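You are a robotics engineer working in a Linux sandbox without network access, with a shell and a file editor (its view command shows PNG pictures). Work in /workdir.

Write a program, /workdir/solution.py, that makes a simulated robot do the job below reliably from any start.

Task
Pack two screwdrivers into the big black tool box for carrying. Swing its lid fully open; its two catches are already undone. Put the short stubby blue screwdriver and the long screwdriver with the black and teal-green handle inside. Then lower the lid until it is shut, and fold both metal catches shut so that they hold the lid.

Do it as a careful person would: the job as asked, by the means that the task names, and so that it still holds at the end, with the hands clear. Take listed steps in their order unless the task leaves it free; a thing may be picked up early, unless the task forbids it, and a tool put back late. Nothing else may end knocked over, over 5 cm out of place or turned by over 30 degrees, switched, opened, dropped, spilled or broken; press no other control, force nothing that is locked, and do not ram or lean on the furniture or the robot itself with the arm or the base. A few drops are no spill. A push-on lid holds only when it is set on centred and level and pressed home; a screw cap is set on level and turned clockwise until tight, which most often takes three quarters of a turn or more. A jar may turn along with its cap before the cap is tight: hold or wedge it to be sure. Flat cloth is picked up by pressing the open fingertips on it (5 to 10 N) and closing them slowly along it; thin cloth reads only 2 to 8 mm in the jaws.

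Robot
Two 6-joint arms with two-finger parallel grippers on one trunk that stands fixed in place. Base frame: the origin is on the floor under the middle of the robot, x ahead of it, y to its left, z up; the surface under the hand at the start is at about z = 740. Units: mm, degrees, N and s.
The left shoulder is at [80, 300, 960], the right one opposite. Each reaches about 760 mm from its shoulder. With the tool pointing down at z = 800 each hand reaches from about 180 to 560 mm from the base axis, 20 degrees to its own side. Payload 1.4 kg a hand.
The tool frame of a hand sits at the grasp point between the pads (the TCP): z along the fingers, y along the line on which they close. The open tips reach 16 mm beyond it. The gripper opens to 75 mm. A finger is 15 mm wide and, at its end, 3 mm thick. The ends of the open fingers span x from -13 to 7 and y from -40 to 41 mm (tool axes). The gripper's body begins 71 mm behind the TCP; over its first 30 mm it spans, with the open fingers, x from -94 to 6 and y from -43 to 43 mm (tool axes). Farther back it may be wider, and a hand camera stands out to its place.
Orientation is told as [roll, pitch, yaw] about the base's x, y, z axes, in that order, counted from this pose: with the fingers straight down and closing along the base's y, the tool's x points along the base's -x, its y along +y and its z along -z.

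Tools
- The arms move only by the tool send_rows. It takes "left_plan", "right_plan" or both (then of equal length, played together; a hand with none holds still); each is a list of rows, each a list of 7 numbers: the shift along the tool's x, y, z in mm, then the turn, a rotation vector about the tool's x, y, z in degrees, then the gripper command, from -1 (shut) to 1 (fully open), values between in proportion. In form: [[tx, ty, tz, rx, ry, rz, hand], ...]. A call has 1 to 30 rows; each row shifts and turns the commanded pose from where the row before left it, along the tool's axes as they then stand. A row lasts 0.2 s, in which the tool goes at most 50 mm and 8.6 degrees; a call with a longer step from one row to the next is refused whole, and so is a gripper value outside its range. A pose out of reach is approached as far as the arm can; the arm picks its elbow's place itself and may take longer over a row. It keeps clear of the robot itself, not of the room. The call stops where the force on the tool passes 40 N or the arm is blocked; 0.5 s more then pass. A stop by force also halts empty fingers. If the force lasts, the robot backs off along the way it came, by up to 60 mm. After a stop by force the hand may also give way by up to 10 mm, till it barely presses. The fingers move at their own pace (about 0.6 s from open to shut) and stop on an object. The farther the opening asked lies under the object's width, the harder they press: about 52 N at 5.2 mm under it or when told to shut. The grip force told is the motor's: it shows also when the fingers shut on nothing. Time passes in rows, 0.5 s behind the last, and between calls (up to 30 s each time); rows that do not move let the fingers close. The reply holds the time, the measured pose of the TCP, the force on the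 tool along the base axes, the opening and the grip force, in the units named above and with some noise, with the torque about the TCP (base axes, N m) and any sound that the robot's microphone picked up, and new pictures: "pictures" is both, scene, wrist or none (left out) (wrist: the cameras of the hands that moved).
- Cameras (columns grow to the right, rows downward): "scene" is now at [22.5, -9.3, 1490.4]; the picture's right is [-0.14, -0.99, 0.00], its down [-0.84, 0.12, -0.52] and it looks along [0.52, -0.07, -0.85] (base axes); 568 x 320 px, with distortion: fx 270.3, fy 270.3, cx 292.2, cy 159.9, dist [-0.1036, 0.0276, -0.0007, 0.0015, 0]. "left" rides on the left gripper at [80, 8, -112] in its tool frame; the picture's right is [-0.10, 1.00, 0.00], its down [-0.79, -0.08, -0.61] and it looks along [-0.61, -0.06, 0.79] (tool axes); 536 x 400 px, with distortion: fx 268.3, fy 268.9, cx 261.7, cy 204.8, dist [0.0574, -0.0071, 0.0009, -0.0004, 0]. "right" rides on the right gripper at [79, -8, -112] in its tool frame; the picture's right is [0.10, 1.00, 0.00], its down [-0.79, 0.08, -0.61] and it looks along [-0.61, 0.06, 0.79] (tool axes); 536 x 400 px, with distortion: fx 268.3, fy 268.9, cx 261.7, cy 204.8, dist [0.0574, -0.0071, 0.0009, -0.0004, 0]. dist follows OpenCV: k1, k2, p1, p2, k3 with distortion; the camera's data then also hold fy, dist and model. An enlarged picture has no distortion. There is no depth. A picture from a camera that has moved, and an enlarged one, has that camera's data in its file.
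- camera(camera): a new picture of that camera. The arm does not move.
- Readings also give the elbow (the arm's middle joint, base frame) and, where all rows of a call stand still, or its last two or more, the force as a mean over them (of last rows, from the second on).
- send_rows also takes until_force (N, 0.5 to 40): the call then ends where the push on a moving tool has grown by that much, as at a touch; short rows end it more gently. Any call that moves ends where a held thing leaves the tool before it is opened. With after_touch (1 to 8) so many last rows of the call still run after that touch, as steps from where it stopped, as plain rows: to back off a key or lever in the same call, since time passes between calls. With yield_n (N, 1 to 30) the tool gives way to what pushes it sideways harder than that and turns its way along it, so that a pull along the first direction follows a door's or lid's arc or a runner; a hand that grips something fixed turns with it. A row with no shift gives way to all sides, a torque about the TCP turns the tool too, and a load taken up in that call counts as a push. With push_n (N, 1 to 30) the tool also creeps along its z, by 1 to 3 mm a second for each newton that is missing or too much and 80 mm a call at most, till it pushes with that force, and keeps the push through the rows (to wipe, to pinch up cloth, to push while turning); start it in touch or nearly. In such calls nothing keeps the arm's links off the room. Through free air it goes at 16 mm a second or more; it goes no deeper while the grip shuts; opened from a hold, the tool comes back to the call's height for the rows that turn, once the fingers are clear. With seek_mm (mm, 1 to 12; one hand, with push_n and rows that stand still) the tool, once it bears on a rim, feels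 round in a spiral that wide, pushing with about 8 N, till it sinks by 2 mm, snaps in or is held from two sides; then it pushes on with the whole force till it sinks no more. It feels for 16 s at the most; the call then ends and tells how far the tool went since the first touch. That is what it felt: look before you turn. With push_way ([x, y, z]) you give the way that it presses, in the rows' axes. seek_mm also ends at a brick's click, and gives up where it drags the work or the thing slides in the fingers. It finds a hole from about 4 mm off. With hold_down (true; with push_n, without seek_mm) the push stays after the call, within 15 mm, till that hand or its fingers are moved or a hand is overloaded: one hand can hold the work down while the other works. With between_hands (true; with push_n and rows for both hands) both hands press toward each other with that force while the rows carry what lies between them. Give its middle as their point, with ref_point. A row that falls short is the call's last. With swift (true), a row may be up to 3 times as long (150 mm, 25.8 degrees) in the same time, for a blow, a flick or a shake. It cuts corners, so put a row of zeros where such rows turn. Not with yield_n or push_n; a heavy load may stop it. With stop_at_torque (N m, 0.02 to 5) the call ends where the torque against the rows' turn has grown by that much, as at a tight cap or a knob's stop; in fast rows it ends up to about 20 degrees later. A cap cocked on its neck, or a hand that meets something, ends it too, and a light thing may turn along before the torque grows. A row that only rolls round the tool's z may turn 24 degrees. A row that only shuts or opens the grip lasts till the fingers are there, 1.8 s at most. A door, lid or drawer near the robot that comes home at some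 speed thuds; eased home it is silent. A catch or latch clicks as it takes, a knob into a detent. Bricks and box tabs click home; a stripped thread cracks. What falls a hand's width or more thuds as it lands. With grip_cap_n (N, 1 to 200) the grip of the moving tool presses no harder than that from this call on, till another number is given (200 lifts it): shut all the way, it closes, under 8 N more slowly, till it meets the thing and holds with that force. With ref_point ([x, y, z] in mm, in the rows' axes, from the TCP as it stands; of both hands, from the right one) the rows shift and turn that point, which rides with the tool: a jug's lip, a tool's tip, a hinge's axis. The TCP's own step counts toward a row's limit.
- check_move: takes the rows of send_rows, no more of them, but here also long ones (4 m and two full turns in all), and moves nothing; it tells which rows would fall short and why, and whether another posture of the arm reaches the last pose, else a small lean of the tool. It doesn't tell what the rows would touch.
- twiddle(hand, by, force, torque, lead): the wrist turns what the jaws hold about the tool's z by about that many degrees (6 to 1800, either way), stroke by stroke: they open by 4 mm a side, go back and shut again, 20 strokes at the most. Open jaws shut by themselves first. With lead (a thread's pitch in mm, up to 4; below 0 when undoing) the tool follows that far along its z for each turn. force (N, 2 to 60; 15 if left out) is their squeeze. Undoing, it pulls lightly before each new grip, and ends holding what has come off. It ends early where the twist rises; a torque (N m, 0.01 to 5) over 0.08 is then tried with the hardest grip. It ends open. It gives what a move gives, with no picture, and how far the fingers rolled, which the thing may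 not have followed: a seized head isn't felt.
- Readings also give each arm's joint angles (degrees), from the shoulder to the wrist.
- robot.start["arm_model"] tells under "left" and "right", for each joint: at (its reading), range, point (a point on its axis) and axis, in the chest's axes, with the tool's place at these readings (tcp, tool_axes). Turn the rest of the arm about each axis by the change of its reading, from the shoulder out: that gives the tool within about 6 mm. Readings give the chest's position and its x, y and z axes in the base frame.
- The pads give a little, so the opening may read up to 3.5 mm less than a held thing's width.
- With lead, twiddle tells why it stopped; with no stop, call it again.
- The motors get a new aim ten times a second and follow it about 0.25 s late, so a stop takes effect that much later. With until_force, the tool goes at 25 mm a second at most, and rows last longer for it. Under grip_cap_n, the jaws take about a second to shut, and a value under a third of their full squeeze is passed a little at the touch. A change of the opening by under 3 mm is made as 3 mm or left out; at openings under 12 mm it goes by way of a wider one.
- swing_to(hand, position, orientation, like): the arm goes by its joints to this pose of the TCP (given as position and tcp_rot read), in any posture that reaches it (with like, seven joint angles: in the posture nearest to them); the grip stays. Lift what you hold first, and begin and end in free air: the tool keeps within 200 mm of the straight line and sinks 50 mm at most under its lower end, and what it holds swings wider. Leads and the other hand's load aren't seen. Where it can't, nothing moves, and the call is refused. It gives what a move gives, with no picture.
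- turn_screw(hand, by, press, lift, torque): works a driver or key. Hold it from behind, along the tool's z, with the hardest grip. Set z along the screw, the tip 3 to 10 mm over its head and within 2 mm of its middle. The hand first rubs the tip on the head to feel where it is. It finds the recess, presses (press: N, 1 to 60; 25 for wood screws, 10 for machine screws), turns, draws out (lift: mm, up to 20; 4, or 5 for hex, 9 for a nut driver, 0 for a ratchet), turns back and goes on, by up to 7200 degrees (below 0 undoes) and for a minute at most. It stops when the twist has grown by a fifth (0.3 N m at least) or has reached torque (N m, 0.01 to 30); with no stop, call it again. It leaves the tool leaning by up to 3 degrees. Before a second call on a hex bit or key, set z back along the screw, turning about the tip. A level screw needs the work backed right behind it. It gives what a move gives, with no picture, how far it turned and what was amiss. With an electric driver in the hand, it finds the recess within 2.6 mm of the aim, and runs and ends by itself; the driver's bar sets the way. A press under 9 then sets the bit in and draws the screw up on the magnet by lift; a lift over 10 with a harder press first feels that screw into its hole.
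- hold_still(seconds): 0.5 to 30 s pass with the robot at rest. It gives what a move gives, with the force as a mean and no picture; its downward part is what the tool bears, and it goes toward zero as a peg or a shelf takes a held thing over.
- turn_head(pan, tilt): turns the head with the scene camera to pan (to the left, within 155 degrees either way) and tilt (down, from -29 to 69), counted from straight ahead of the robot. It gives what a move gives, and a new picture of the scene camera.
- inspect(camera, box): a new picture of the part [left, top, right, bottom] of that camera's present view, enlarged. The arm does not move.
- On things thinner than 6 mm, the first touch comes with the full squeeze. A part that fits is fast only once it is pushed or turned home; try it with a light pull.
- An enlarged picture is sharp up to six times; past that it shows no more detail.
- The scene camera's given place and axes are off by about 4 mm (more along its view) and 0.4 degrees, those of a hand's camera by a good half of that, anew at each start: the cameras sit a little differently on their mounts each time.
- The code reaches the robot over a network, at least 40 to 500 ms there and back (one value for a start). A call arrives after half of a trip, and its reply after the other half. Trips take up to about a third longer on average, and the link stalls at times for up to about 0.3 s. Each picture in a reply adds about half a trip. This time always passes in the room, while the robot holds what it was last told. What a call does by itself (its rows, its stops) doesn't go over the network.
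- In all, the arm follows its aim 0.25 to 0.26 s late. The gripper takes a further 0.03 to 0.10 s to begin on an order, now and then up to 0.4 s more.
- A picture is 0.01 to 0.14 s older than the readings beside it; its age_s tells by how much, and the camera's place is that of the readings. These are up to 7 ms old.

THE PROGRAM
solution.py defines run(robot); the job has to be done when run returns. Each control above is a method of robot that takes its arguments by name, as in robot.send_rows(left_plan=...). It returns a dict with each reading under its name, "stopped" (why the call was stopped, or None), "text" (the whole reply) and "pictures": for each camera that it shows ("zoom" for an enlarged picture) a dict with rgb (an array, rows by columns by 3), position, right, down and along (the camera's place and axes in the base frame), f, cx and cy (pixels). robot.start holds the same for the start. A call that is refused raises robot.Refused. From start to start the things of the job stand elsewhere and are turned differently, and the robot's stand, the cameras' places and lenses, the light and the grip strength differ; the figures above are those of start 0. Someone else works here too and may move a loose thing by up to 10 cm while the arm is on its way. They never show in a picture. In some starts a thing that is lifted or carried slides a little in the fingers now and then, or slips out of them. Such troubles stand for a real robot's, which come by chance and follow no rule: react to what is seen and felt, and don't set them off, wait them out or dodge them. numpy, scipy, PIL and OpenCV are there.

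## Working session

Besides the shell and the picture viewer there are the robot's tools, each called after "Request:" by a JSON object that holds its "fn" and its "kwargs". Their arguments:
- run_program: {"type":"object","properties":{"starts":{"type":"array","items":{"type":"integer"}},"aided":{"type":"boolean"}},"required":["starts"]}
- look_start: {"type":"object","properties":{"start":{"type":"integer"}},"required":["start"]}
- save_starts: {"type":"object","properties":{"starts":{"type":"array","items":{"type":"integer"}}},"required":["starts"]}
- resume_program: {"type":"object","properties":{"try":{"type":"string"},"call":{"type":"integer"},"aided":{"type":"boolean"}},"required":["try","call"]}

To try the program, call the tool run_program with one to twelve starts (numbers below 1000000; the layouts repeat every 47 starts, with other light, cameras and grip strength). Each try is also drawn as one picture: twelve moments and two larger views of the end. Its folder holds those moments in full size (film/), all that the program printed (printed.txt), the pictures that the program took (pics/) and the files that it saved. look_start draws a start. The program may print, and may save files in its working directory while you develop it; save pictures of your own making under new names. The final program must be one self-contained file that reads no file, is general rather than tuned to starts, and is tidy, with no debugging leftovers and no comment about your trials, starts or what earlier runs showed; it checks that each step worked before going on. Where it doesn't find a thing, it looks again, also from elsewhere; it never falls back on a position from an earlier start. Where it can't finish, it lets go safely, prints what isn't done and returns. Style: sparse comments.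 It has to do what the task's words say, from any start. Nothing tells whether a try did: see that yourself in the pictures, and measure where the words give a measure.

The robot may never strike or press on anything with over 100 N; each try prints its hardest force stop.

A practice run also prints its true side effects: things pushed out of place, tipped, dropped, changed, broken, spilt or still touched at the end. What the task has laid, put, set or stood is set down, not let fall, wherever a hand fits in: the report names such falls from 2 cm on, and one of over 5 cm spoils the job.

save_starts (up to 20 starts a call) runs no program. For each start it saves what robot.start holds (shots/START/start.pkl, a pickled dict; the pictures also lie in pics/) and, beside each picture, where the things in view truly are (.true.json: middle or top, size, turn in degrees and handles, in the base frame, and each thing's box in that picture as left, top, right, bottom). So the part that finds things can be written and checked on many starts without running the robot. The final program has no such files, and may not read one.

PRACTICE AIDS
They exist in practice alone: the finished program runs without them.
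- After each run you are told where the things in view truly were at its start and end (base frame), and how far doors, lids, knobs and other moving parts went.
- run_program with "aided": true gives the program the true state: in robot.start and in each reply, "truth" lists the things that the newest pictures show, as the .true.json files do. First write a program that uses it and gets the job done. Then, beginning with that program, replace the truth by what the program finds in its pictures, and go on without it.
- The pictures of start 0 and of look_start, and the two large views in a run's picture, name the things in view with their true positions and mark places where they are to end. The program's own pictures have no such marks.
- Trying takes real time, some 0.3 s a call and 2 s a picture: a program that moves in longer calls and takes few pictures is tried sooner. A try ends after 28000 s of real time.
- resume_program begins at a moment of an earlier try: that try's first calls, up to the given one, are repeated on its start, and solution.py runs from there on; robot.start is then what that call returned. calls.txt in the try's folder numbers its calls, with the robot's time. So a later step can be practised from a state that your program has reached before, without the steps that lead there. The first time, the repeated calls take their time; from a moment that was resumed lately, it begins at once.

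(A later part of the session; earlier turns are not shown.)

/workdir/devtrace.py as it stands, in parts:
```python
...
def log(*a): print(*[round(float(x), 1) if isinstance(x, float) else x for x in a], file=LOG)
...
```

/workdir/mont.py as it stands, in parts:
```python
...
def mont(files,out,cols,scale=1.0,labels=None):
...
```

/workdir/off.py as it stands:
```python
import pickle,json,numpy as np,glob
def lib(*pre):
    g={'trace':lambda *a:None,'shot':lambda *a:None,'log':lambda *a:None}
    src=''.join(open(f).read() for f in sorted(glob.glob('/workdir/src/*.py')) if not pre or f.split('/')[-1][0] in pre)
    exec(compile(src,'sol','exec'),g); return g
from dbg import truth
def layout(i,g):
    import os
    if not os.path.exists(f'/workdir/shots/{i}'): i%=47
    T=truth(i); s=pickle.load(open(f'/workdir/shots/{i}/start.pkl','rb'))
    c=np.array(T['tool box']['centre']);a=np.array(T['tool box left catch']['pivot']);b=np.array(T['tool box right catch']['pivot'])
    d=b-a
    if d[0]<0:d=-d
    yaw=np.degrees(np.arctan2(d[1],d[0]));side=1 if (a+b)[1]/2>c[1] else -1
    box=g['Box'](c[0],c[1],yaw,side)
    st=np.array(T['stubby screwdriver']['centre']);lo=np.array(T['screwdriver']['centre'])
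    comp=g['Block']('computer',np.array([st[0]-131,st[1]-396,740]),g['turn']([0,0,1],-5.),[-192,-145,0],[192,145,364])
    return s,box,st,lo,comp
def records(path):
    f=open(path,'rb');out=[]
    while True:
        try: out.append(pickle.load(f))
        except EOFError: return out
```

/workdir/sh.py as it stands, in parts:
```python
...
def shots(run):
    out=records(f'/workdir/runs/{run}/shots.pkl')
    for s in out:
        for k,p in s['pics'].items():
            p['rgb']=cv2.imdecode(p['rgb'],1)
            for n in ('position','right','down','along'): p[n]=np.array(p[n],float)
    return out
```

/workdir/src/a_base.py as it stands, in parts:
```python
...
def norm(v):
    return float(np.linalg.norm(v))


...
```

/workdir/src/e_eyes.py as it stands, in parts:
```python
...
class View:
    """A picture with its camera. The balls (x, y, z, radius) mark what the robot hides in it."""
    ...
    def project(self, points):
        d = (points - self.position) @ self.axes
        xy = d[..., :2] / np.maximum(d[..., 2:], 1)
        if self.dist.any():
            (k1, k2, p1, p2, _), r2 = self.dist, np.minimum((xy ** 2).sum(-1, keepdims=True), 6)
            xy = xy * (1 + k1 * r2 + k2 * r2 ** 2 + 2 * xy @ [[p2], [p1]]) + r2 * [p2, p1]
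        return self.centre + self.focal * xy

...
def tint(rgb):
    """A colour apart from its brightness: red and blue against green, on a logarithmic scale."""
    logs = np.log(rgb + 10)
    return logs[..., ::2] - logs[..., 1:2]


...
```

Request:
{"fn": "run_program", "kwargs": {"starts": [94,95,96,97], "aided": true}}

```text
start 94: the program ran to its end; ended at 300 s after 119 calls; force stops 0; side effects: none; picture: runs/029_start94/film.png
truly, at the start (base frame, mm): tool box lid middle [629.0, 75.0, 896.0], turned to -0.0 degrees (shut 0.0, open 105.0); stubby screwdriver middle [660.0, -140.0, 755.0], turned 90.0 degrees; tool box middle [629.0, 80.0, 801.0], turned 0.0 degrees; screwdriver middle [526.0, -227.0, 756.0], turned 94.0 degrees; tool box left catch middle [519.0, -47.0, 835.0], turned to 60.0 degrees (shut 0.0, open 60.0); tool box right catch middle [739.0, -47.0, 835.0], turned to 60.0 degrees (shut 0.0, open 60.0); dusting brush middle [455.0, 320.0, 748.0], turned -178.0 degrees; washer bag middle [498.0, -310.0, 748.0]; washer middle [490.0, -275.0, 741.0], turned 90.0 degrees; sponge middle [420.0, 420.0, 756.0]; washer middle [501.0, -287.0, 741.0], turned 90.0 degrees; warranty leaflet middle [435.0, -151.0, 740.0], its own corners [[481.0, -213.0, 740.0], [478.0, -88.0, 740.0], [388.0, -90.0, 740.0], [391.0, -215.0, 741.0]], 100% lying open; fan connector middle [552.0, -335.0, 743.0], turned 173.0 degrees; fan lead middle [583.0, -272.0, 742.0]; computer middle [529.0, -536.0, 922.0], turned 85.0 degrees; case fan rotor middle [642.0, -307.0, 753.0], turned to -0.0 degrees (shut 0.0, open 360.0)
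truly, at the end (base frame, mm): tool box lid middle [634.0, 79.0, 896.0], turned to -0.0 degrees (shut 0.0, open 105.0); tool box middle [634.0, 84.0, 801.0], turned -1.0 degrees; tool box left catch middle [522.0, -23.0, 854.0], turned to 0.0 degrees (shut 0.0, open 60.0); tool box right catch middle [742.0, -27.0, 854.0], turned to 0.0 degrees (shut 0.0, open 60.0); sponge middle [420.0, 420.0, 756.0]; dusting brush middle [455.0, 320.0, 748.0], turned -178.0 degrees; warranty leaflet middle [440.0, -162.0, 740.0], its own corners [[486.0, -223.0, 740.0], [483.0, -98.0, 741.0], [393.0, -101.0, 740.0], [396.0, -226.0, 740.0]], 100% lying open; washer middle [490.0, -275.0, 741.0], turned 90.0 degrees; washer bag middle [498.0, -310.0, 748.0]; supply switch middle [371.0, -524.0, 800.0], turned to -10.0 degrees (shut -10.0, open 10.0); spray bottle middle [425.0, 575.0, 875.0], turned 110.0 degrees; computer middle [529.0, -536.0, 922.0], turned 85.0 degrees; fan lead middle [583.0, -272.0, 742.0]; dock cord middle [574.0, 487.0, 746.0]; drive dock middle [656.0, 350.0, 773.0], turned 90.0 degrees; case fan rotor middle [642.0, -307.0, 753.0], turned to -0.0 degrees (shut 0.0, open 360.0)
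truly, parts that move: tool box lid turns from 0 (shut) to 105 (open) degrees: -0 at the start, -0 to 105 on the way, -0 at the end; tool box left catch turns from 0 (shut) to 60 (open) degrees: 60 at the start, -0 to 60 on the way, 0 at the end; tool box right catch turns from 0 (shut) to 60 (open) degrees: 60 at the start, -0 to 60 on the way, 0 at the end; case fan rotor turns from 0 (shut) to 360 (open) degrees: -0 at the start, -0 to -0 on the way, -0 at the end; speed dial turns from 0 (shut) to 270 (open) degrees: 0 at the start, 0 to 0 on the way, 0 at the end; tester switch turns from -10 (shut) to 10 (open) degrees: -10 at the start, -10 to -10 on the way, -10 at the end; spray bottle trigger turns from 0 (shut) to 20 (open) degrees: -0 at the start, -0 to -0 on the way, -0 at the end; supply switch turns from -10 (shut) to 10 (open) degrees: -10 at the start, -10 to -10 on the way, -10 at the end
Both screwdrivers are in the box, its lid is shut and both catches have clicked.

start 95: the program ran to its end; ended at 294 s after 117 calls; force stops 0; side effects: none; picture: runs/029_start95/film.png
truly, at the start (base frame, mm): tool box lid middle [576.0, 83.0, 896.0], turned to -0.0 degrees (shut 0.0, open 105.0); stubby screwdriver middle [610.0, -90.0, 755.0], turned 90.0 degrees; tool box middle [576.0, 88.0, 801.0], turned -5.0 degrees; screwdriver middle [476.0, -177.0, 756.0], turned 94.0 degrees; tool box left catch middle [455.0, -28.0, 835.0], turned to 60.0 degrees (shut 0.0, open 60.0); tool box right catch middle [674.0, -49.0, 835.0], turned to 60.0 degrees (shut 0.0, open 60.0); fan connector middle [502.0, -285.0, 743.0], turned 173.0 degrees; washer bag middle [448.0, -260.0, 748.0]; dusting brush middle [405.0, 370.0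, 748.0], turned -178.0 degrees; washer middle [451.0, -237.0, 741.0], turned 90.0 degrees; fan lead middle [533.0, -222.0, 742.0]; case fan rotor middle [592.0, -257.0, 753.0], turned to -0.0 degrees (shut 0.0, open 360.0); case fan middle [592.0, -257.0, 752.0], turned 118.0 degrees; washer middle [440.0, -225.0, 741.0], turned 90.0 degrees; computer middle [479.0, -486.0, 922.0], turned 85.0 degrees; sponge middle [370.0, 470.0, 756.0]
truly, at the end (base frame, mm): tool box lid middle [576.0, 85.0, 896.0], turned to -0.0 degrees (shut 0.0, open 105.0); tool box middle [577.0, 90.0, 801.0], turned -5.0 degrees; tool box left catch middle [458.0, -10.0, 854.0], turned to 0.0 degrees (shut 0.0, open 60.0); tool box right catch middle [677.0, -28.0, 854.0], turned to 0.0 degrees (shut 0.0, open 60.0); central radiator screw middle [460.0, -358.0, 989.0], turned to 720.0 degrees (shut 720.0, open 0.0); washer bag middle [448.0, -260.0, 748.0]; dusting brush middle [405.0, 370.0, 748.0], turned -178.0 degrees; warranty leaflet middle [401.0, -107.0, 740.0], its own corners [[450.0, -166.0, 740.0], [442.0, -41.0, 741.0], [352.0, -47.0, 740.0], [360.0, -172.0, 740.0]], 100% lying open; sponge middle [370.0, 470.0, 756.0]; supply switch middle [321.0, -474.0, 800.0], turned to -10.0 degrees (shut -10.0, open 10.0); computer middle [479.0, -486.0, 922.0], turned 85.0 degrees; fan connector middle [502.0, -285.0, 743.0], turned 173.0 degrees; fan lead middle [533.0, -222.0, 742.0]; spray bottle middle [375.0, 625.0, 875.0], turned 110.0 degrees; case fan rotor middle [592.0, -257.0, 753.0], turned to -0.0 degrees (shut 0.0, open 360.0); case fan middle [592.0, -257.0, 752.0], turned 118.0 degrees
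truly, parts that move: tool box lid turns from 0 (shut) to 105 (open) degrees: -0 at the start, -0 to 105 on the way, -0 at the end; tool box left catch turns from 0 (shut) to 60 (open) degrees: 60 at the start, 0 to 60 on the way, 0 at the end; tool box right catch turns from 0 (shut) to 60 (open) degrees: 60 at the start, 0 to 60 on the way, 0 at the end; case fan rotor turns from 0 (shut) to 360 (open) degrees: -0 at the start, -0 to -0 on the way, -0 at the end; central radiator screw turns from 720 (shut) to 0 (open) degrees: 720 at the start, 720 to 720 on the way, 720 at the end; dock switch turns from -10 (shut) to 10 (open) degrees: -10 at the start, -10 to -10 on the way, -10 at the end; speed dial turns from 0 (shut) to 270 (open) degrees: 0 at the start, 0 to 0 on the way, 0 at the end; tester switch turns from -10 (shut) to 10 (open) degrees: -10 at the start, -10 to -10 on the way, -10 at the end
Both screwdrivers are in the box, its lid is shut and both catches have clicked.

start 96: the program ran to its end; ended at 184 s after 78 calls; force stops 0; side effects: none; picture: runs/029_start96/film.png
truly, at the start (base frame, mm): tool box lid middle [620.0, 102.0, 896.0], turned to -0.0 degrees (shut 0.0, open 105.0); stubby screwdriver middle [660.0, -90.0, 755.0], turned 90.0 degrees; tool box middle [621.0, 107.0, 801.0], turned -10.0 degrees; screwdriver middle [526.0, -177.0, 756.0], turned 94.0 degrees; tool box left catch middle [490.0, 1.0, 835.0], turned to 60.0 degrees (shut 0.0, open 60.0); tool box right catch middle [707.0, -37.0, 835.0], turned to 60.0 degrees (shut 0.0, open 60.0); dusting brush middle [455.0, 370.0, 748.0], turned -178.0 degrees; washer middle [490.0, -225.0, 741.0], turned 90.0 degrees; washer bag middle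 [498.0, -260.0, 748.0]; washer middle [501.0, -237.0, 741.0], turned 90.0 degrees; warranty leaflet middle [435.0, -101.0, 740.0], its own corners [[481.0, -163.0, 740.0], [478.0, -38.0, 740.0], [388.0, -40.0, 740.0], [391.0, -165.0, 741.0]], 100% lying open; sponge middle [420.0, 470.0, 756.0]; fan connector middle [552.0, -285.0, 743.0], turned 173.0 degrees; fan lead middle [583.0, -222.0, 742.0]; computer middle [529.0, -486.0, 922.0], turned 85.0 degrees; case fan rotor middle [642.0, -257.0, 753.0], turned to -0.0 degrees (shut 0.0, open 360.0)
truly, at the end (base frame, mm): tool box lid middle [649.0, 267.0, 959.0], turned to 105.0 degrees (shut 0.0, open 105.0); stubby screwdriver middle [660.0, -90.0, 755.0], turned 90.0 degrees; tool box middle [621.0, 109.0, 801.0], turned -10.0 degrees; screwdriver middle [526.0, -177.0, 756.0], turned 94.0 degrees; tool box left catch middle [491.0, 3.0, 835.0], turned to 60.0 degrees (shut 0.0, open 60.0); tool box right catch middle [707.0, -36.0, 835.0], turned to 60.0 degrees (shut 0.0, open 60.0); central radiator screw middle [510.0, -358.0, 989.0], turned to 720.0 degrees (shut 720.0, open 0.0); dusting brush middle [455.0, 370.0, 748.0], turned -178.0 degrees; sponge middle [420.0, 470.0, 756.0]; warranty leaflet middle [435.0, -101.0, 740.0], its own corners [[481.0, -163.0, 740.0], [478.0, -38.0, 740.0], [388.0, -40.0, 740.0], [391.0, -165.0, 741.0]], 100% lying open; washer bag middle [498.0, -260.0, 748.0]; supply switch middle [371.0, -474.0, 800.0], turned to -10.0 degrees (shut -10.0, open 10.0); computer middle [529.0, -486.0, 922.0], turned 85.0 degrees; fan connector middle [552.0, -285.0, 743.0], turned 173.0 degrees; spray bottle middle [425.0, 625.0, 875.0], turned 110.0 degrees; fan lead middle [583.0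, -222.0, 742.0]
truly, parts that move: tool box lid turns from 0 (shut) to 105 (open) degrees: -0 at the start, -0 to 105 on the way, 105 at the end; tool box left catch turns from 0 (shut) to 60 (open) degrees: 60 at the start, 60 to 60 on the way, 60 at the end; tool box right catch turns from 0 (shut) to 60 (open) degrees: 60 at the start, 60 to 60 on the way, 60 at the end; case fan rotor turns from 0 (shut) to 360 (open) degrees: -0 at the start, -0 to -0 on the way, -0 at the end; supply switch turns from -10 (shut) to 10 (open) degrees: -10 at the start, -10 to -10 on the way, -10 at the end; dock switch turns from -10 (shut) to 10 (open) degrees: -10 at the start, -10 to -10 on the way, -10 at the end; spray bottle trigger turns from 0 (shut) to 20 (open) degrees: -0 at the start, -0 to -0 on the way, -0 at the end; speed dial turns from 0 (shut) to 270 (open) degrees: 0 at the start, 0 to 0 on the way, 0 at the end
Hitch: the stubby screwdriver is not where it was.
Hitch: the stubby screwdriver is not where it was.
Hitch: the stubby screwdriver is not where it was.
Hitch: the stubby screwdriver is not where it was.
Hitch: the stubby screwdriver is not where it was.
Hitch: the stubby screwdriver has been moved.
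Hitch: the stubby screwdriver is not where it was.
Hitch: the stubby screwdriver is not where it was.
Not done: packing the stubby screwdriver; packing the long screwdriver; shutting the lid; folding the near catch; folding the far catch; leaving the box in its place; drawing the hands back.

start 97: the program ran to its end; ended at 428 s after 158 calls; force stops 0; side effects: none; picture: runs/029_start97/film.png
truly, at the start (base frame, mm): tool box lid middle [689.0, 76.0, 896.0], turned to -0.0 degrees (shut 0.0, open 105.0); stubby screwdriver middle [610.0, -140.0, 755.0], turned 90.0 degrees; tool box middle [688.0, 71.0, 801.0], turned 174.0 degrees; screwdriver middle [476.0, -227.0, 756.0], turned 94.0 degrees; tool box left catch middle [811.0, 185.0, 835.0], turned to 60.0 degrees (shut 0.0, open 60.0); tool box right catch middle [593.0, 209.0, 835.0], turned to 60.0 degrees (shut 0.0, open 60.0); dusting brush middle [405.0, 320.0, 748.0], turned -178.0 degrees; washer bag middle [448.0, -310.0, 748.0]; washer middle [440.0, -275.0, 741.0], turned 90.0 degrees; washer middle [451.0, -287.0, 741.0], turned 90.0 degrees; sponge middle [370.0, 420.0, 756.0]; fan connector middle [502.0, -335.0, 743.0], turned 173.0 degrees; fan lead middle [533.0, -272.0, 742.0]; warranty leaflet middle [385.0, -151.0, 740.0], its own corners [[431.0, -213.0, 740.0], [428.0, -88.0, 740.0], [338.0, -90.0, 740.0], [341.0, -215.0, 741.0]], 100% lying open; computer middle [479.0, -536.0, 922.0], turned 85.0 degrees; drive dock middle [606.0, 350.0, 773.0], turned 90.0 degrees
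truly, at the end (base frame, mm): tool box lid middle [689.0, 72.0, 896.0], turned to -0.0 degrees (shut 0.0, open 105.0); tool box middle [688.0, 67.0, 801.0], turned 171.0 degrees; tool box left catch middle [814.0, 158.0, 854.0], turned to 0.0 degrees (shut 0.0, open 60.0); tool box right catch middle [596.0, 192.0, 854.0], turned to 0.0 degrees (shut 0.0, open 60.0); central radiator screw middle [460.0, -408.0, 989.0], turned to 720.0 degrees (shut 720.0, open 0.0); dusting brush middle [405.0, 320.0, 748.0], turned -178.0 degrees; sponge middle [370.0, 420.0, 756.0]; spray bottle trigger middle [388.0, 541.0, 965.0], turned to -0.0 degrees (shut 0.0, open 20.0); washer middle [440.0, -275.0, 741.0], turned 90.0 degrees; washer bag middle [448.0, -310.0, 748.0]; warranty leaflet middle [384.0, -151.0, 740.0], its own corners [[431.0, -213.0, 740.0], [428.0, -88.0, 741.0], [338.0, -90.0, 740.0], [341.0, -215.0, 740.0]], 100% lying open; supply switch middle [321.0, -524.0, 800.0], turned to -10.0 degrees (shut -10.0, open 10.0); spray bottle middle [375.0, 575.0, 875.0], turned 110.0 degrees; computer middle [479.0, -536.0, 922.0], turned 85.0 degrees; fan connector middle [502.0, -335.0, 743.0], turned 173.0 degrees; fan lead middle [533.0, -272.0, 742.0]
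truly, parts that move: tool box lid turns from 0 (shut) to 105 (open) degrees: -0 at the start, -0 to 105 on the way, -0 at the end; tool box left catch turns from 0 (shut) to 60 (open) degrees: 60 at the start, 0 to 60 on the way, 0 at the end; tool box right catch turns from 0 (shut) to 60 (open) degrees: 60 at the start, 0 to 60 on the way, 0 at the end; central radiator screw turns from 720 (shut) to 0 (open) degrees: 720 at the start, 720 to 720 on the way, 720 at the end; case fan rotor turns from 0 (shut) to 360 (open) degrees: -0 at the start, -0 to 0.1 on the way, 0.1 at the end; speed dial turns from 0 (shut) to 270 (open) degrees: 0 at the start, 0 to 0 on the way, 0 at the end; dock switch turns from -10 (shut) to 10 (open) degrees: -10 at the start, -10 to -10 on the way, -10 at the end; spray bottle trigger turns from 0 (shut) to 20 (open) degrees: -0 at the start, -0 to -0 on the way, -0 at the end
Both screwdrivers are in the box, its lid is shut and both catches have clicked.
```

```bash
cd /workdir; cat > hi.sh <<'EOF'
#!/bin/bash
for d in "$@"; do echo "== $d"; grep -vE "^  [lr] t${X:+|$X}" $d/log.txt | sed 's/array//g; s/np.float64//g; s/\(\.[0-9]\)[0-9]*/\1/g; s/\.0\b//g; s/  */ /g; s/\[ /[/g; s/\. /  /g; s/  */ /g' | cut -c1-${W:-130}; done
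EOF
chmod +x hi.sh; ./hi.sh runs/029_start96 | head -70; X="   fit" ./hi.sh runs/029_start94
```

```text
== runs/029_start96
bound -326.3
box [613.2 115.7 740 ] -9 31.9 -131.6 97.4
 fit stub [636.9 -80 755 ] 0.6 69 73 52 22
 fit stub [636.3 -80.2 755 ] -177.9 68 71 19 16
located stubby screwdriver [636.9 -80 755 ] 1 ERR [-7.1 10 0 ] 0.6
 fit long [452.5 -173 756 ] 4.5 54 61 83 36
 fit long [526.3 -166.3 756 ] -175.5 20 65 35 -5
located long screwdriver [452.5 -173 756 ] 5 ERR [-3.6 8.9 0 ] 0.5
 seen box [613 115.9] -9 0 32 [32, 32, 13, 15] ERR [-8 8.9] 1 0
grip 8.6 [3.9 43.7 0.4 60.5] 62
 seen box [614.2 116.1] -9.3 0 36 [36, 36] ERR [-6.8 9.1] 0.6 0
offset [-0.6 -10.3 1 ]
 seen box [611.6 117.3] -9.3 102.6 37 [37, 37] ERR [-9.4 8.3] 0.9 0.3
bar offsets {np.True_: (-7.4)} [0.7 -2.1 -9.9]
 seen box [612.8 117.7] -9.3 105 37 [21, 23, 37, 37] ERR [-8.2 8.7] 0.9 0
 seen box [612.4 117.8] -9.3 105 37 [21, 17, 37, 37] ERR [-8.6 8.8] 0.9 0
 seen box [612.8 117.9] -9.3 105 37 [21, 17, 37, 37] ERR [-8.2 8.9] 0.9 0
pick stubby screwdriver 16.2 18 0 [-25.2 25 0.9]
sighted None
TROUBLE the stubby screwdriver is not where it was
 seen box [612.6 117.7] -9.2 105 38 [22, 17, 38, 38] ERR [-8.4 8.7] 1 -0
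 seen box [612.9 117.7] -9.2 105 38 [22, 17, 38, 38] ERR [-8.1 8.7] 1 0
 fit stub [637.1 -80.2 755 ] 0.3 69 73 66 54
 fit stub [636.2 -80.3 755 ] -179.1 68 70 25 27
located stubby screwdriver [637.1 -80.2 755 ] 0 ERR [-6.9 9.8 -0 ] 0.3
 seen box [612.7 117.7] -9.3 105 38 [21, 17, 38, 38] ERR [-8.3 8.7] 0.9 0
pick stubby screwdriver 6.9 28 0 [-6 19.8 0.1]
sighted None
TROUBLE the stubby screwdriver is not where it was
 seen box [612.3 117.7] -9.3 105 38 [21, 18, 38, 38] ERR [-8.7 8.7] 0.9 0
 fit stub [636.6 -79.7 755 ] -178.5 64 58 22 22
 fit stub [636.3 -80 755 ] -1.8 63 62 -32 33
located stubby screwdriver [636.3 -80 755 ] -2 ERR [-7.7 10 0 ] -1.8
 seen box [612.6 117.7] -9.2 105 38 [21, 17, 38, 38] ERR [-8.4 8.7] 1 0
pick stubby screwdriver 2.2 37 0 [14.1 -5 1.9]
sighted None
TROUBLE the stubby screwdriver is not where it was
 seen box [612.4 117.7] -9.3 105 38 [28, 29, 38, 38] ERR [-8.6 8.7] 0.9 0
 fit stub [635.7 -81.1 755 ] 178.1 52 67 26 11
 fit stub [635.4 -80.8 755 ] -0 51 67 20 28
located stubby screwdriver [635.4 -80.8 755 ] -0 ERR [-8.6 9.2 0 ] -0
 seen box [612.8 117.8] -9.3 104.9 38 [28, 29, 38, 38] ERR [-8.2 8.8] 0.9 -0.1
pick stubby screwdriver 6.2 28 0 [-4.9 18.9 0.1]
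sighted None
TROUBLE the stubby screwdriver is not where it was
 seen box [612.7 117.7] -9.3 105 38 [22, 18, 38, 38] ERR [-8.3 8.7] 0.9 0
 fit stub [636.5 -79.7 755 ] -178.9 61 53 36 22
 fit stub [637.1 -79.5 755 ] 3.2 59 49 3 34
located stubby screwdriver [637.1 -79.5 755 ] 3 ERR [-6.9 10.5 0 ] 3.2
 seen box [612.9 117.7] -9.3 105 38 [21, 17, 38, 38] ERR [-8.1 8.7] 0.9 0
pick stubby screwdriver 1.3 37 0 [10.4 -4.4 1.2]
sighted None
TROUBLE the stubby screwdriver is not where it was
 seen box [612.6 117.5] -9.2 105 39 [27, 28, 39, 38] ERR [-8.4 8.5] 1 -0
 fit stub [635.5 -80 755 ] 15.8 35 64 94 24
 fit stub [635.7 -80.8 755 ] 179.3 52 65 23 10
located stubby screwdriver [635.5 -80 755 ] 16 ERR [-8.5 10 0 ] 15.8
 seen box [612.9 117.7] -9.3 105 38 [27, 28, 38, 38] ERR [-8.1 8.7] 0.9 -0
pick stubby screwdriver 9 28 0 [-17.2 20.1 1.6]
 fit stub [645.5 -85.5 758 ] -2.4 69 29 59 52
 fit stub [641.3 -85.5 759.4] -176.3 70 25 18 28
sighted [645.5 -85.5 758 ] -2 ERR [1.5 4.5 3 ] -2.4
TROUBLE the stubby screwdriver has been moved
 seen box [612.8 117.6] -9.2 105 38 [21, 17, 38, 38] ERR [-8.2 8.6] 1 0
 seen box [612.9 117.7] -9.2 105 38 [22, 21, 38, 38] ERR [-8.1 8.7] 0.9 0
pick stubby screwdriver 3.5 37 0 [-0.5 13.8 1.2]
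sighted None
TROUBLE the stubby screwdriver is not where it was
 seen box [613.1 117.7] -9.2 105 38 [21, 21, 38, 38] ERR [-7.9 8.7] 1 0
== runs/029_start94
bound -372.8
box [634.1 82.3 740 ] -0 32.9 -209.3 142.9
located stubby screwdriver [652.6 -140.4 755 ] 2 ERR [8.6 -0.4 0 ] 2.4
located long screwdriver [464.4 -233 756 ] 4 ERR [8.2 -1.1 0 ] -0
 seen box [633.5 82.4] -0 0 33 [33, 33, 19, 19] ERR [4.5 2.4] 0.2 0
grip 0.5 [9.3 46.6 1.2 99.5] 62
 seen box [632.8 81.5] -0.1 0 34 [34, 34] ERR [3.8 1.5] 0.1 0
offset [-0 -2.2 -0.3]
 seen box [640.6 83.3] -1.2 105 59 [59, 59] ERR [6.6 3.3] 0.1 1.7
bar offsets {np.True_: (0.2)} [-15.5 -0.5 0.3]
 seen box [639.4 83 ] -0.9 105 55 [39, 40, 55, 55] ERR [5.4 3 ] 0.4 0
 seen box [639.3 83.4] -0.9 105 54 [41, 41, 54, 54] ERR [5.3 3.4] 0.4 0
 seen box [639.5 82.7] -0.9 105 55 [38, 39, 55, 54] ERR [5.5 2.7] 0.4 0
pick stubby screwdriver 0 37 0 [0 0.4 1.3]
sighted [634 -137.1 753.8] 1 ERR [-10 2.9 -1.2] 0.6
grasp miss [3.1 0.9 -3.9]
 seen box [639.5 82.2] -0.9 105 54 [54, 54] ERR [5.5 2.2] 0.4 0
put 5.4 [-17.6 8 37.2 -5.1 -28.2 16 ]
 seen box [637.8 83.3] -0.9 105 42 [42, 42] ERR [3.8 3.3] 0.4 0
put miss [0.8 2.9 -0.2]
lookout [633.2 111.5 766.2] 0.9 [13.7 37 9.8 163.4]
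packed [644.3 128.9 760.5] -10 ERR [-10.4 6.2 1.5] 6.5 [-5.1 -28.2 26.2] [5.7 -45.7 20.5]
 seen box [637.3 82.8] -0.9 105 42 [24, 24, 42, 42] ERR [3.3 2.8] 0.4 0
 seen box [637.5 82.7] -1 105 42 [24, 23, 42, 42] ERR [3.5 2.7] 0.3 0
pick long screwdriver 0 28 -36 [0.1 0 0.5]
sighted [455.7 -228.5 753.9] 6 ERR [-0.5 3.4 -2.1] 2.4
grasp miss [3.1 0.6 -5 ]
 seen box [638.7 82.7] -1 105 54 [54, 54] ERR [4.7 2.7] 0.3 0
put 30.3 [-1 2.9 11.1 -111 12.9 0.4]
 seen box [637.7 83.1] -1 105 37 [37, 37] ERR [3.7 3.1] 0.3 0
put miss [-7.8 -5.2 -3.6]
lookout [526.5 72 767.4] 1.5 [7.6 14.3 22.2 171.4]
packed [508.2 61.8 776.2] -2 ERR [-14.2 -4.5 16.2] 4.2 [-111 12.9 27.4] [-129.1 23.4 36.2]
 seen box [639.2 84.3] -0.8 105 39 [32, 30, 39, 39] ERR [5.2 4.3] 0.5 0
grip 0.7 [-0.2 46.6 1.4 99.6] 62
 seen box [639.9 83.2] -0.9 105 57 [57, 57] ERR [5.9 3.2] 0.4 0
offset [1.5 0.1 -0.9]
bar offsets {np.True_: (0.2), np.False_: (5.6)} [10.8 -5.7 2.4]
 seen box [636.8 82.9] -1 0 31 [31, 29, 25, 24] ERR [3.8 1.9] 0.1 0
 seen box [636.1 83.6] -0.9 0 29 [29, 29] ERR [3.1 2.6] 0.1 0
pinch 0 0.1 [38.2 7.5 0.8 -0.1]
 seen box [637.5 83.8] -0.9 0 30 [29, 30] ERR [4.5 2.8] 0.1 0
tips [([-110., 70., 158.]), ([-109., 127., 110.])]
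squeeze 65 134 12.3 1
 seen box [636.2 85.1] -0.9 0 32 [32, 32] ERR [3.2 2.1] 0.4 0
pinch 1 10.2 [47.9 47.3 14.4 -8.5]
 seen box [636 85.] -1 0 29 [29, 29] ERR [3 2.] 0.3 0
tips [([86., 79., 160.]), ([106., 127., 106.])]
squeeze 65 134 5.2 2
 seen box [637 86.2] -0.9 0 32 [32, 32] ERR [3 2.2] -0.1 0
drift [5.3 4.6 0 ]
```

```bash
cd /workdir; cat sh.py; cat mont.py; ls runs/029_start96 runs/029_start96/pics | head -40
```

```text
import pickle,cv2,numpy as np
from off import records
def shots(run):
    out=records(f'/workdir/runs/{run}/shots.pkl')
    for s in out:
        for k,p in s['pics'].items():
            p['rgb']=cv2.imdecode(p['rgb'],1)
            for n in ('position','right','down','along'): p[n]=np.array(p[n],float)
    return out
import sys,cv2,numpy as np
def mont(files,out,cols,scale=1.0,labels=None):
    ims=[cv2.imread(f) if isinstance(f,str) else f for f in files]
    h=max(i.shape[0] for i in ims);w=max(i.shape[1] for i in ims)
    rows=(len(ims)+cols-1)//cols
    M=np.zeros((rows*h,cols*w,3),np.uint8)
    for k,i in enumerate(ims):
        i=i.copy()
        if labels: cv2.putText(i,str(labels[k]),(4,18),0,0.6,(0,255,255),2)
        M[k//cols*h:k//cols*h+i.shape[0],k%cols*w:k%cols*w+i.shape[1]]=i
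    if scale!=1: M=cv2.resize(M,None,fx=scale,fy=scale,interpolation=cv2.INTER_AREA if scale<1 else cv2.INTER_CUBIC)
    cv2.imwrite(out,M)
if __name__=='__main__':
    out=sys.argv[1];cols=int(sys.argv[2]);sc=float(sys.argv[3]);fs=sys.argv[4:]
    mont(fs,out,cols,sc,[f.split('/')[-1][:-4] for f in fs])
runs/029_start96:
calls.txt
data.pkl
film
film.png
log.txt
pics
printed.txt
shots.pkl
solution.py

runs/029_start96/pics:
000_left.json
000_left.png
000_right.json
000_right.png
000_scene.json
000_scene.png
001_right.json
001_right.png
002_scene.json
002_scene.png
003_zoom.json
003_zoom.png
004_zoom.json
004_zoom.png
005_zoom.json
005_zoom.png
006_zoom.json
006_zoom.png
012_zoom.json
012_zoom.png
013_left.json
013_left.png
025_zoom.json
025_zoom.png
030_zoom.json
030_zoom.png
031_zoom.json
031_zoom.png
```

```bash
cd /workdir; cat > wm.py <<'EOF'
import sys
from sh import *
from mont import mont
# wm.py run what cols scale idx...
run,what,cols,sc=sys.argv[1],sys.argv[2],int(sys.argv[3]),float(sys.argv[4])
S=[(i,s) for i,s in enumerate(shots(run)) if s['what'] in what.split(',')]
if len(sys.argv)>5: S=[S[int(k)] for k in sys.argv[5:]]
print([i for i,s in S])
mont([list(s['pics'].values())[0]['rgb'][...,::-1].copy() for i,s in S],'m.png',cols,sc,[i for i,s in S])
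EOF
python wm.py 029_start96 right 3 1 1 2 3 4 5 6
```

```text
[12, 19, 23, 27, 31, 35]
```

View /workdir/m.png

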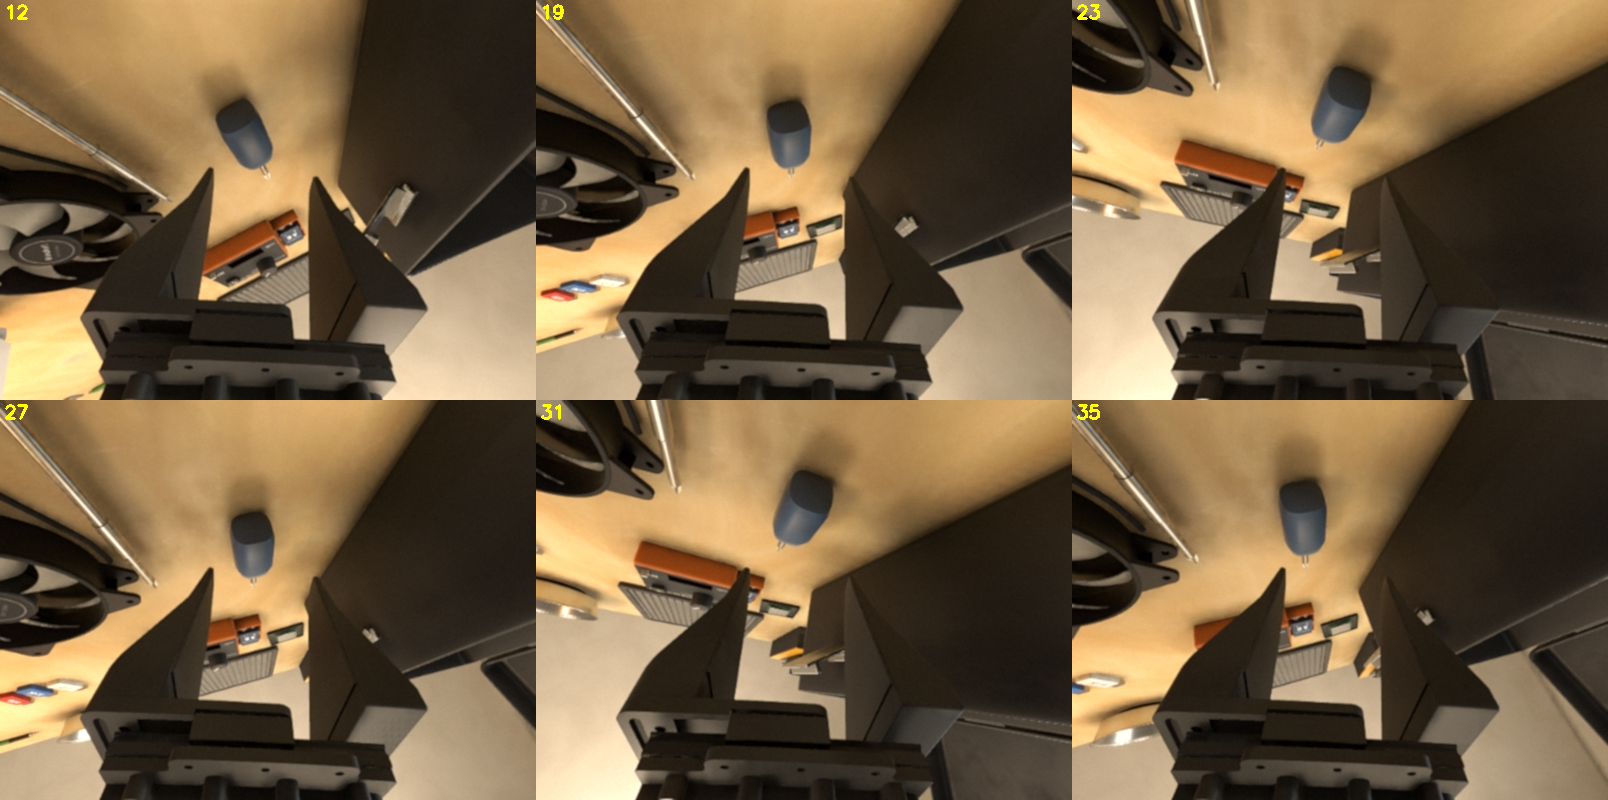

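```bash
cd /workdir; cat > q1.py <<'EOF'
from off import *
from sh import shots
import cv2,glob
g=lib('a','b','c','d','e'); globals().update(g)
np.set_printoptions(precision=2,suppress=True,linewidth=200)
def wood(view):
    rgb=view.rgb.reshape(-1,3)
    warm = rgb[(rgb[..., 0] > 1.2 * rgb[..., 2] + 10) & (rgb[..., 1] > 0.65 * rgb[..., 0])&(rgb[...,0]<250)]
    return np.median(warm[warm[:, 1] >= np.median(warm[:, 1])], 0)
runs=sorted(r.split('/')[-2] for r in glob.glob('runs/02[3-9]*/shots.pkl'))
for run in runs:
    out=[]
    for i,s in enumerate(shots(run)):
        T=s['truth']
        if 'stubby screwdriver' not in T: continue
        c=np.array(T['stubby screwdriver']['centre'])
        cam=list(s['pics'])[0]
        if cam=='right' and norm(s['p'][1]-c)<120 and s['width'][1]>45 and abs(c[2]-755)<1.5 or cam=='zoom' and len([o for o in out if o[0]=='zoom'])<1 and (s['what']=='drivers' or i==3):
            v=View(s['pics'][cam]); px=v.project(c-[16,0,0]).astype(int)
            r=45 if cam=='right' else 14
            patch=cv2.GaussianBlur(v.rgb,(0,0),2)[max(px[1]-r,0):px[1]+r,max(px[0]-r,0):px[0]+r].reshape(-1,3)
            if not len(patch): continue
            t=tint(patch); k=np.argsort(t[:,0]-t[:,1])[:len(t)//14]
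            out.append((cam,np.median(patch[k],0).round(),np.median(t[k],0),tint(wood(v))))
    for o in [o for o in out if o[0]=='zoom'][:1]+[o for o in out if o[0]=='right'][:1]: print(run,*o)
EOF
OMP_NUM_THREADS=1 python q1.py
```

```text
023_start10 zoom [ 76.  88. 106.] [-0.13  0.16] [ 0.13 -0.28]
023_start11 zoom [68. 78. 95.] [-0.12  0.17] [ 0.16 -0.31]
023_start2 zoom [ 75.  86. 105.] [-0.12  0.19] [ 0.15 -0.25]
023_start3 zoom [69. 81. 97.] [-0.14  0.16] [ 0.13 -0.3 ]
024_start10 zoom [ 76.  88. 106.] [-0.13  0.16] [ 0.13 -0.28]
024_start10 right [54. 62. 74.] [-0.12  0.16] [ 0.19 -0.32]
024_start17 zoom [64. 74. 86.] [-0.13  0.14] [ 0.14 -0.31]
024_start17 right [50. 55. 62.] [-0.09  0.1 ] [ 0.11 -0.27]
024_start27 zoom [60. 69. 84.] [-0.12  0.17] [ 0.15 -0.29]
024_start27 right [61. 69. 86.] [-0.11  0.19] [ 0.14 -0.26]
024_start3 zoom [69. 81. 97.] [-0.14  0.16] [ 0.13 -0.3 ]
024_start3 right [42. 51. 62.] [-0.16  0.17] [ 0.14 -0.31]
024_start39 zoom [75. 84. 97.] [-0.08  0.14] [ 0.18 -0.31]
024_start39 right [58. 67. 82.] [-0.13  0.18] [ 0.15 -0.32]
024_start45 zoom [65. 77. 90.] [-0.15  0.13] [ 0.11 -0.3 ]
024_start45 right [51. 63. 77.] [-0.18  0.17] [ 0.09 -0.29]
025_start10 zoom [ 72.  85. 103.] [-0.13  0.17] [ 0.13 -0.27]
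029_start94 zoom [ 81.  91. 105.] [-0.09  0.13] [ 0.18 -0.3 ]
029_start94 right [71. 80. 96.] [-0.11  0.18] [ 0.15 -0.28]
029_start95 zoom [73. 85. 95.] [-0.14  0.11] [ 0.13 -0.34]
029_start95 right [ 96. 103. 114.] [-0.06  0.08] [ 0.16 -0.28]
029_start96 zoom [72. 81. 93.] [-0.1   0.12] [ 0.17 -0.32]
029_start96 right [70. 73. 78.] [-0.05  0.05] [ 0.19 -0.36]
029_start97 zoom [60. 66. 80.] [-0.09  0.17] [ 0.18 -0.33]
029_start97 right [53. 59. 70.] [-0.09  0.15] [ 0.19 -0.3 ]
```

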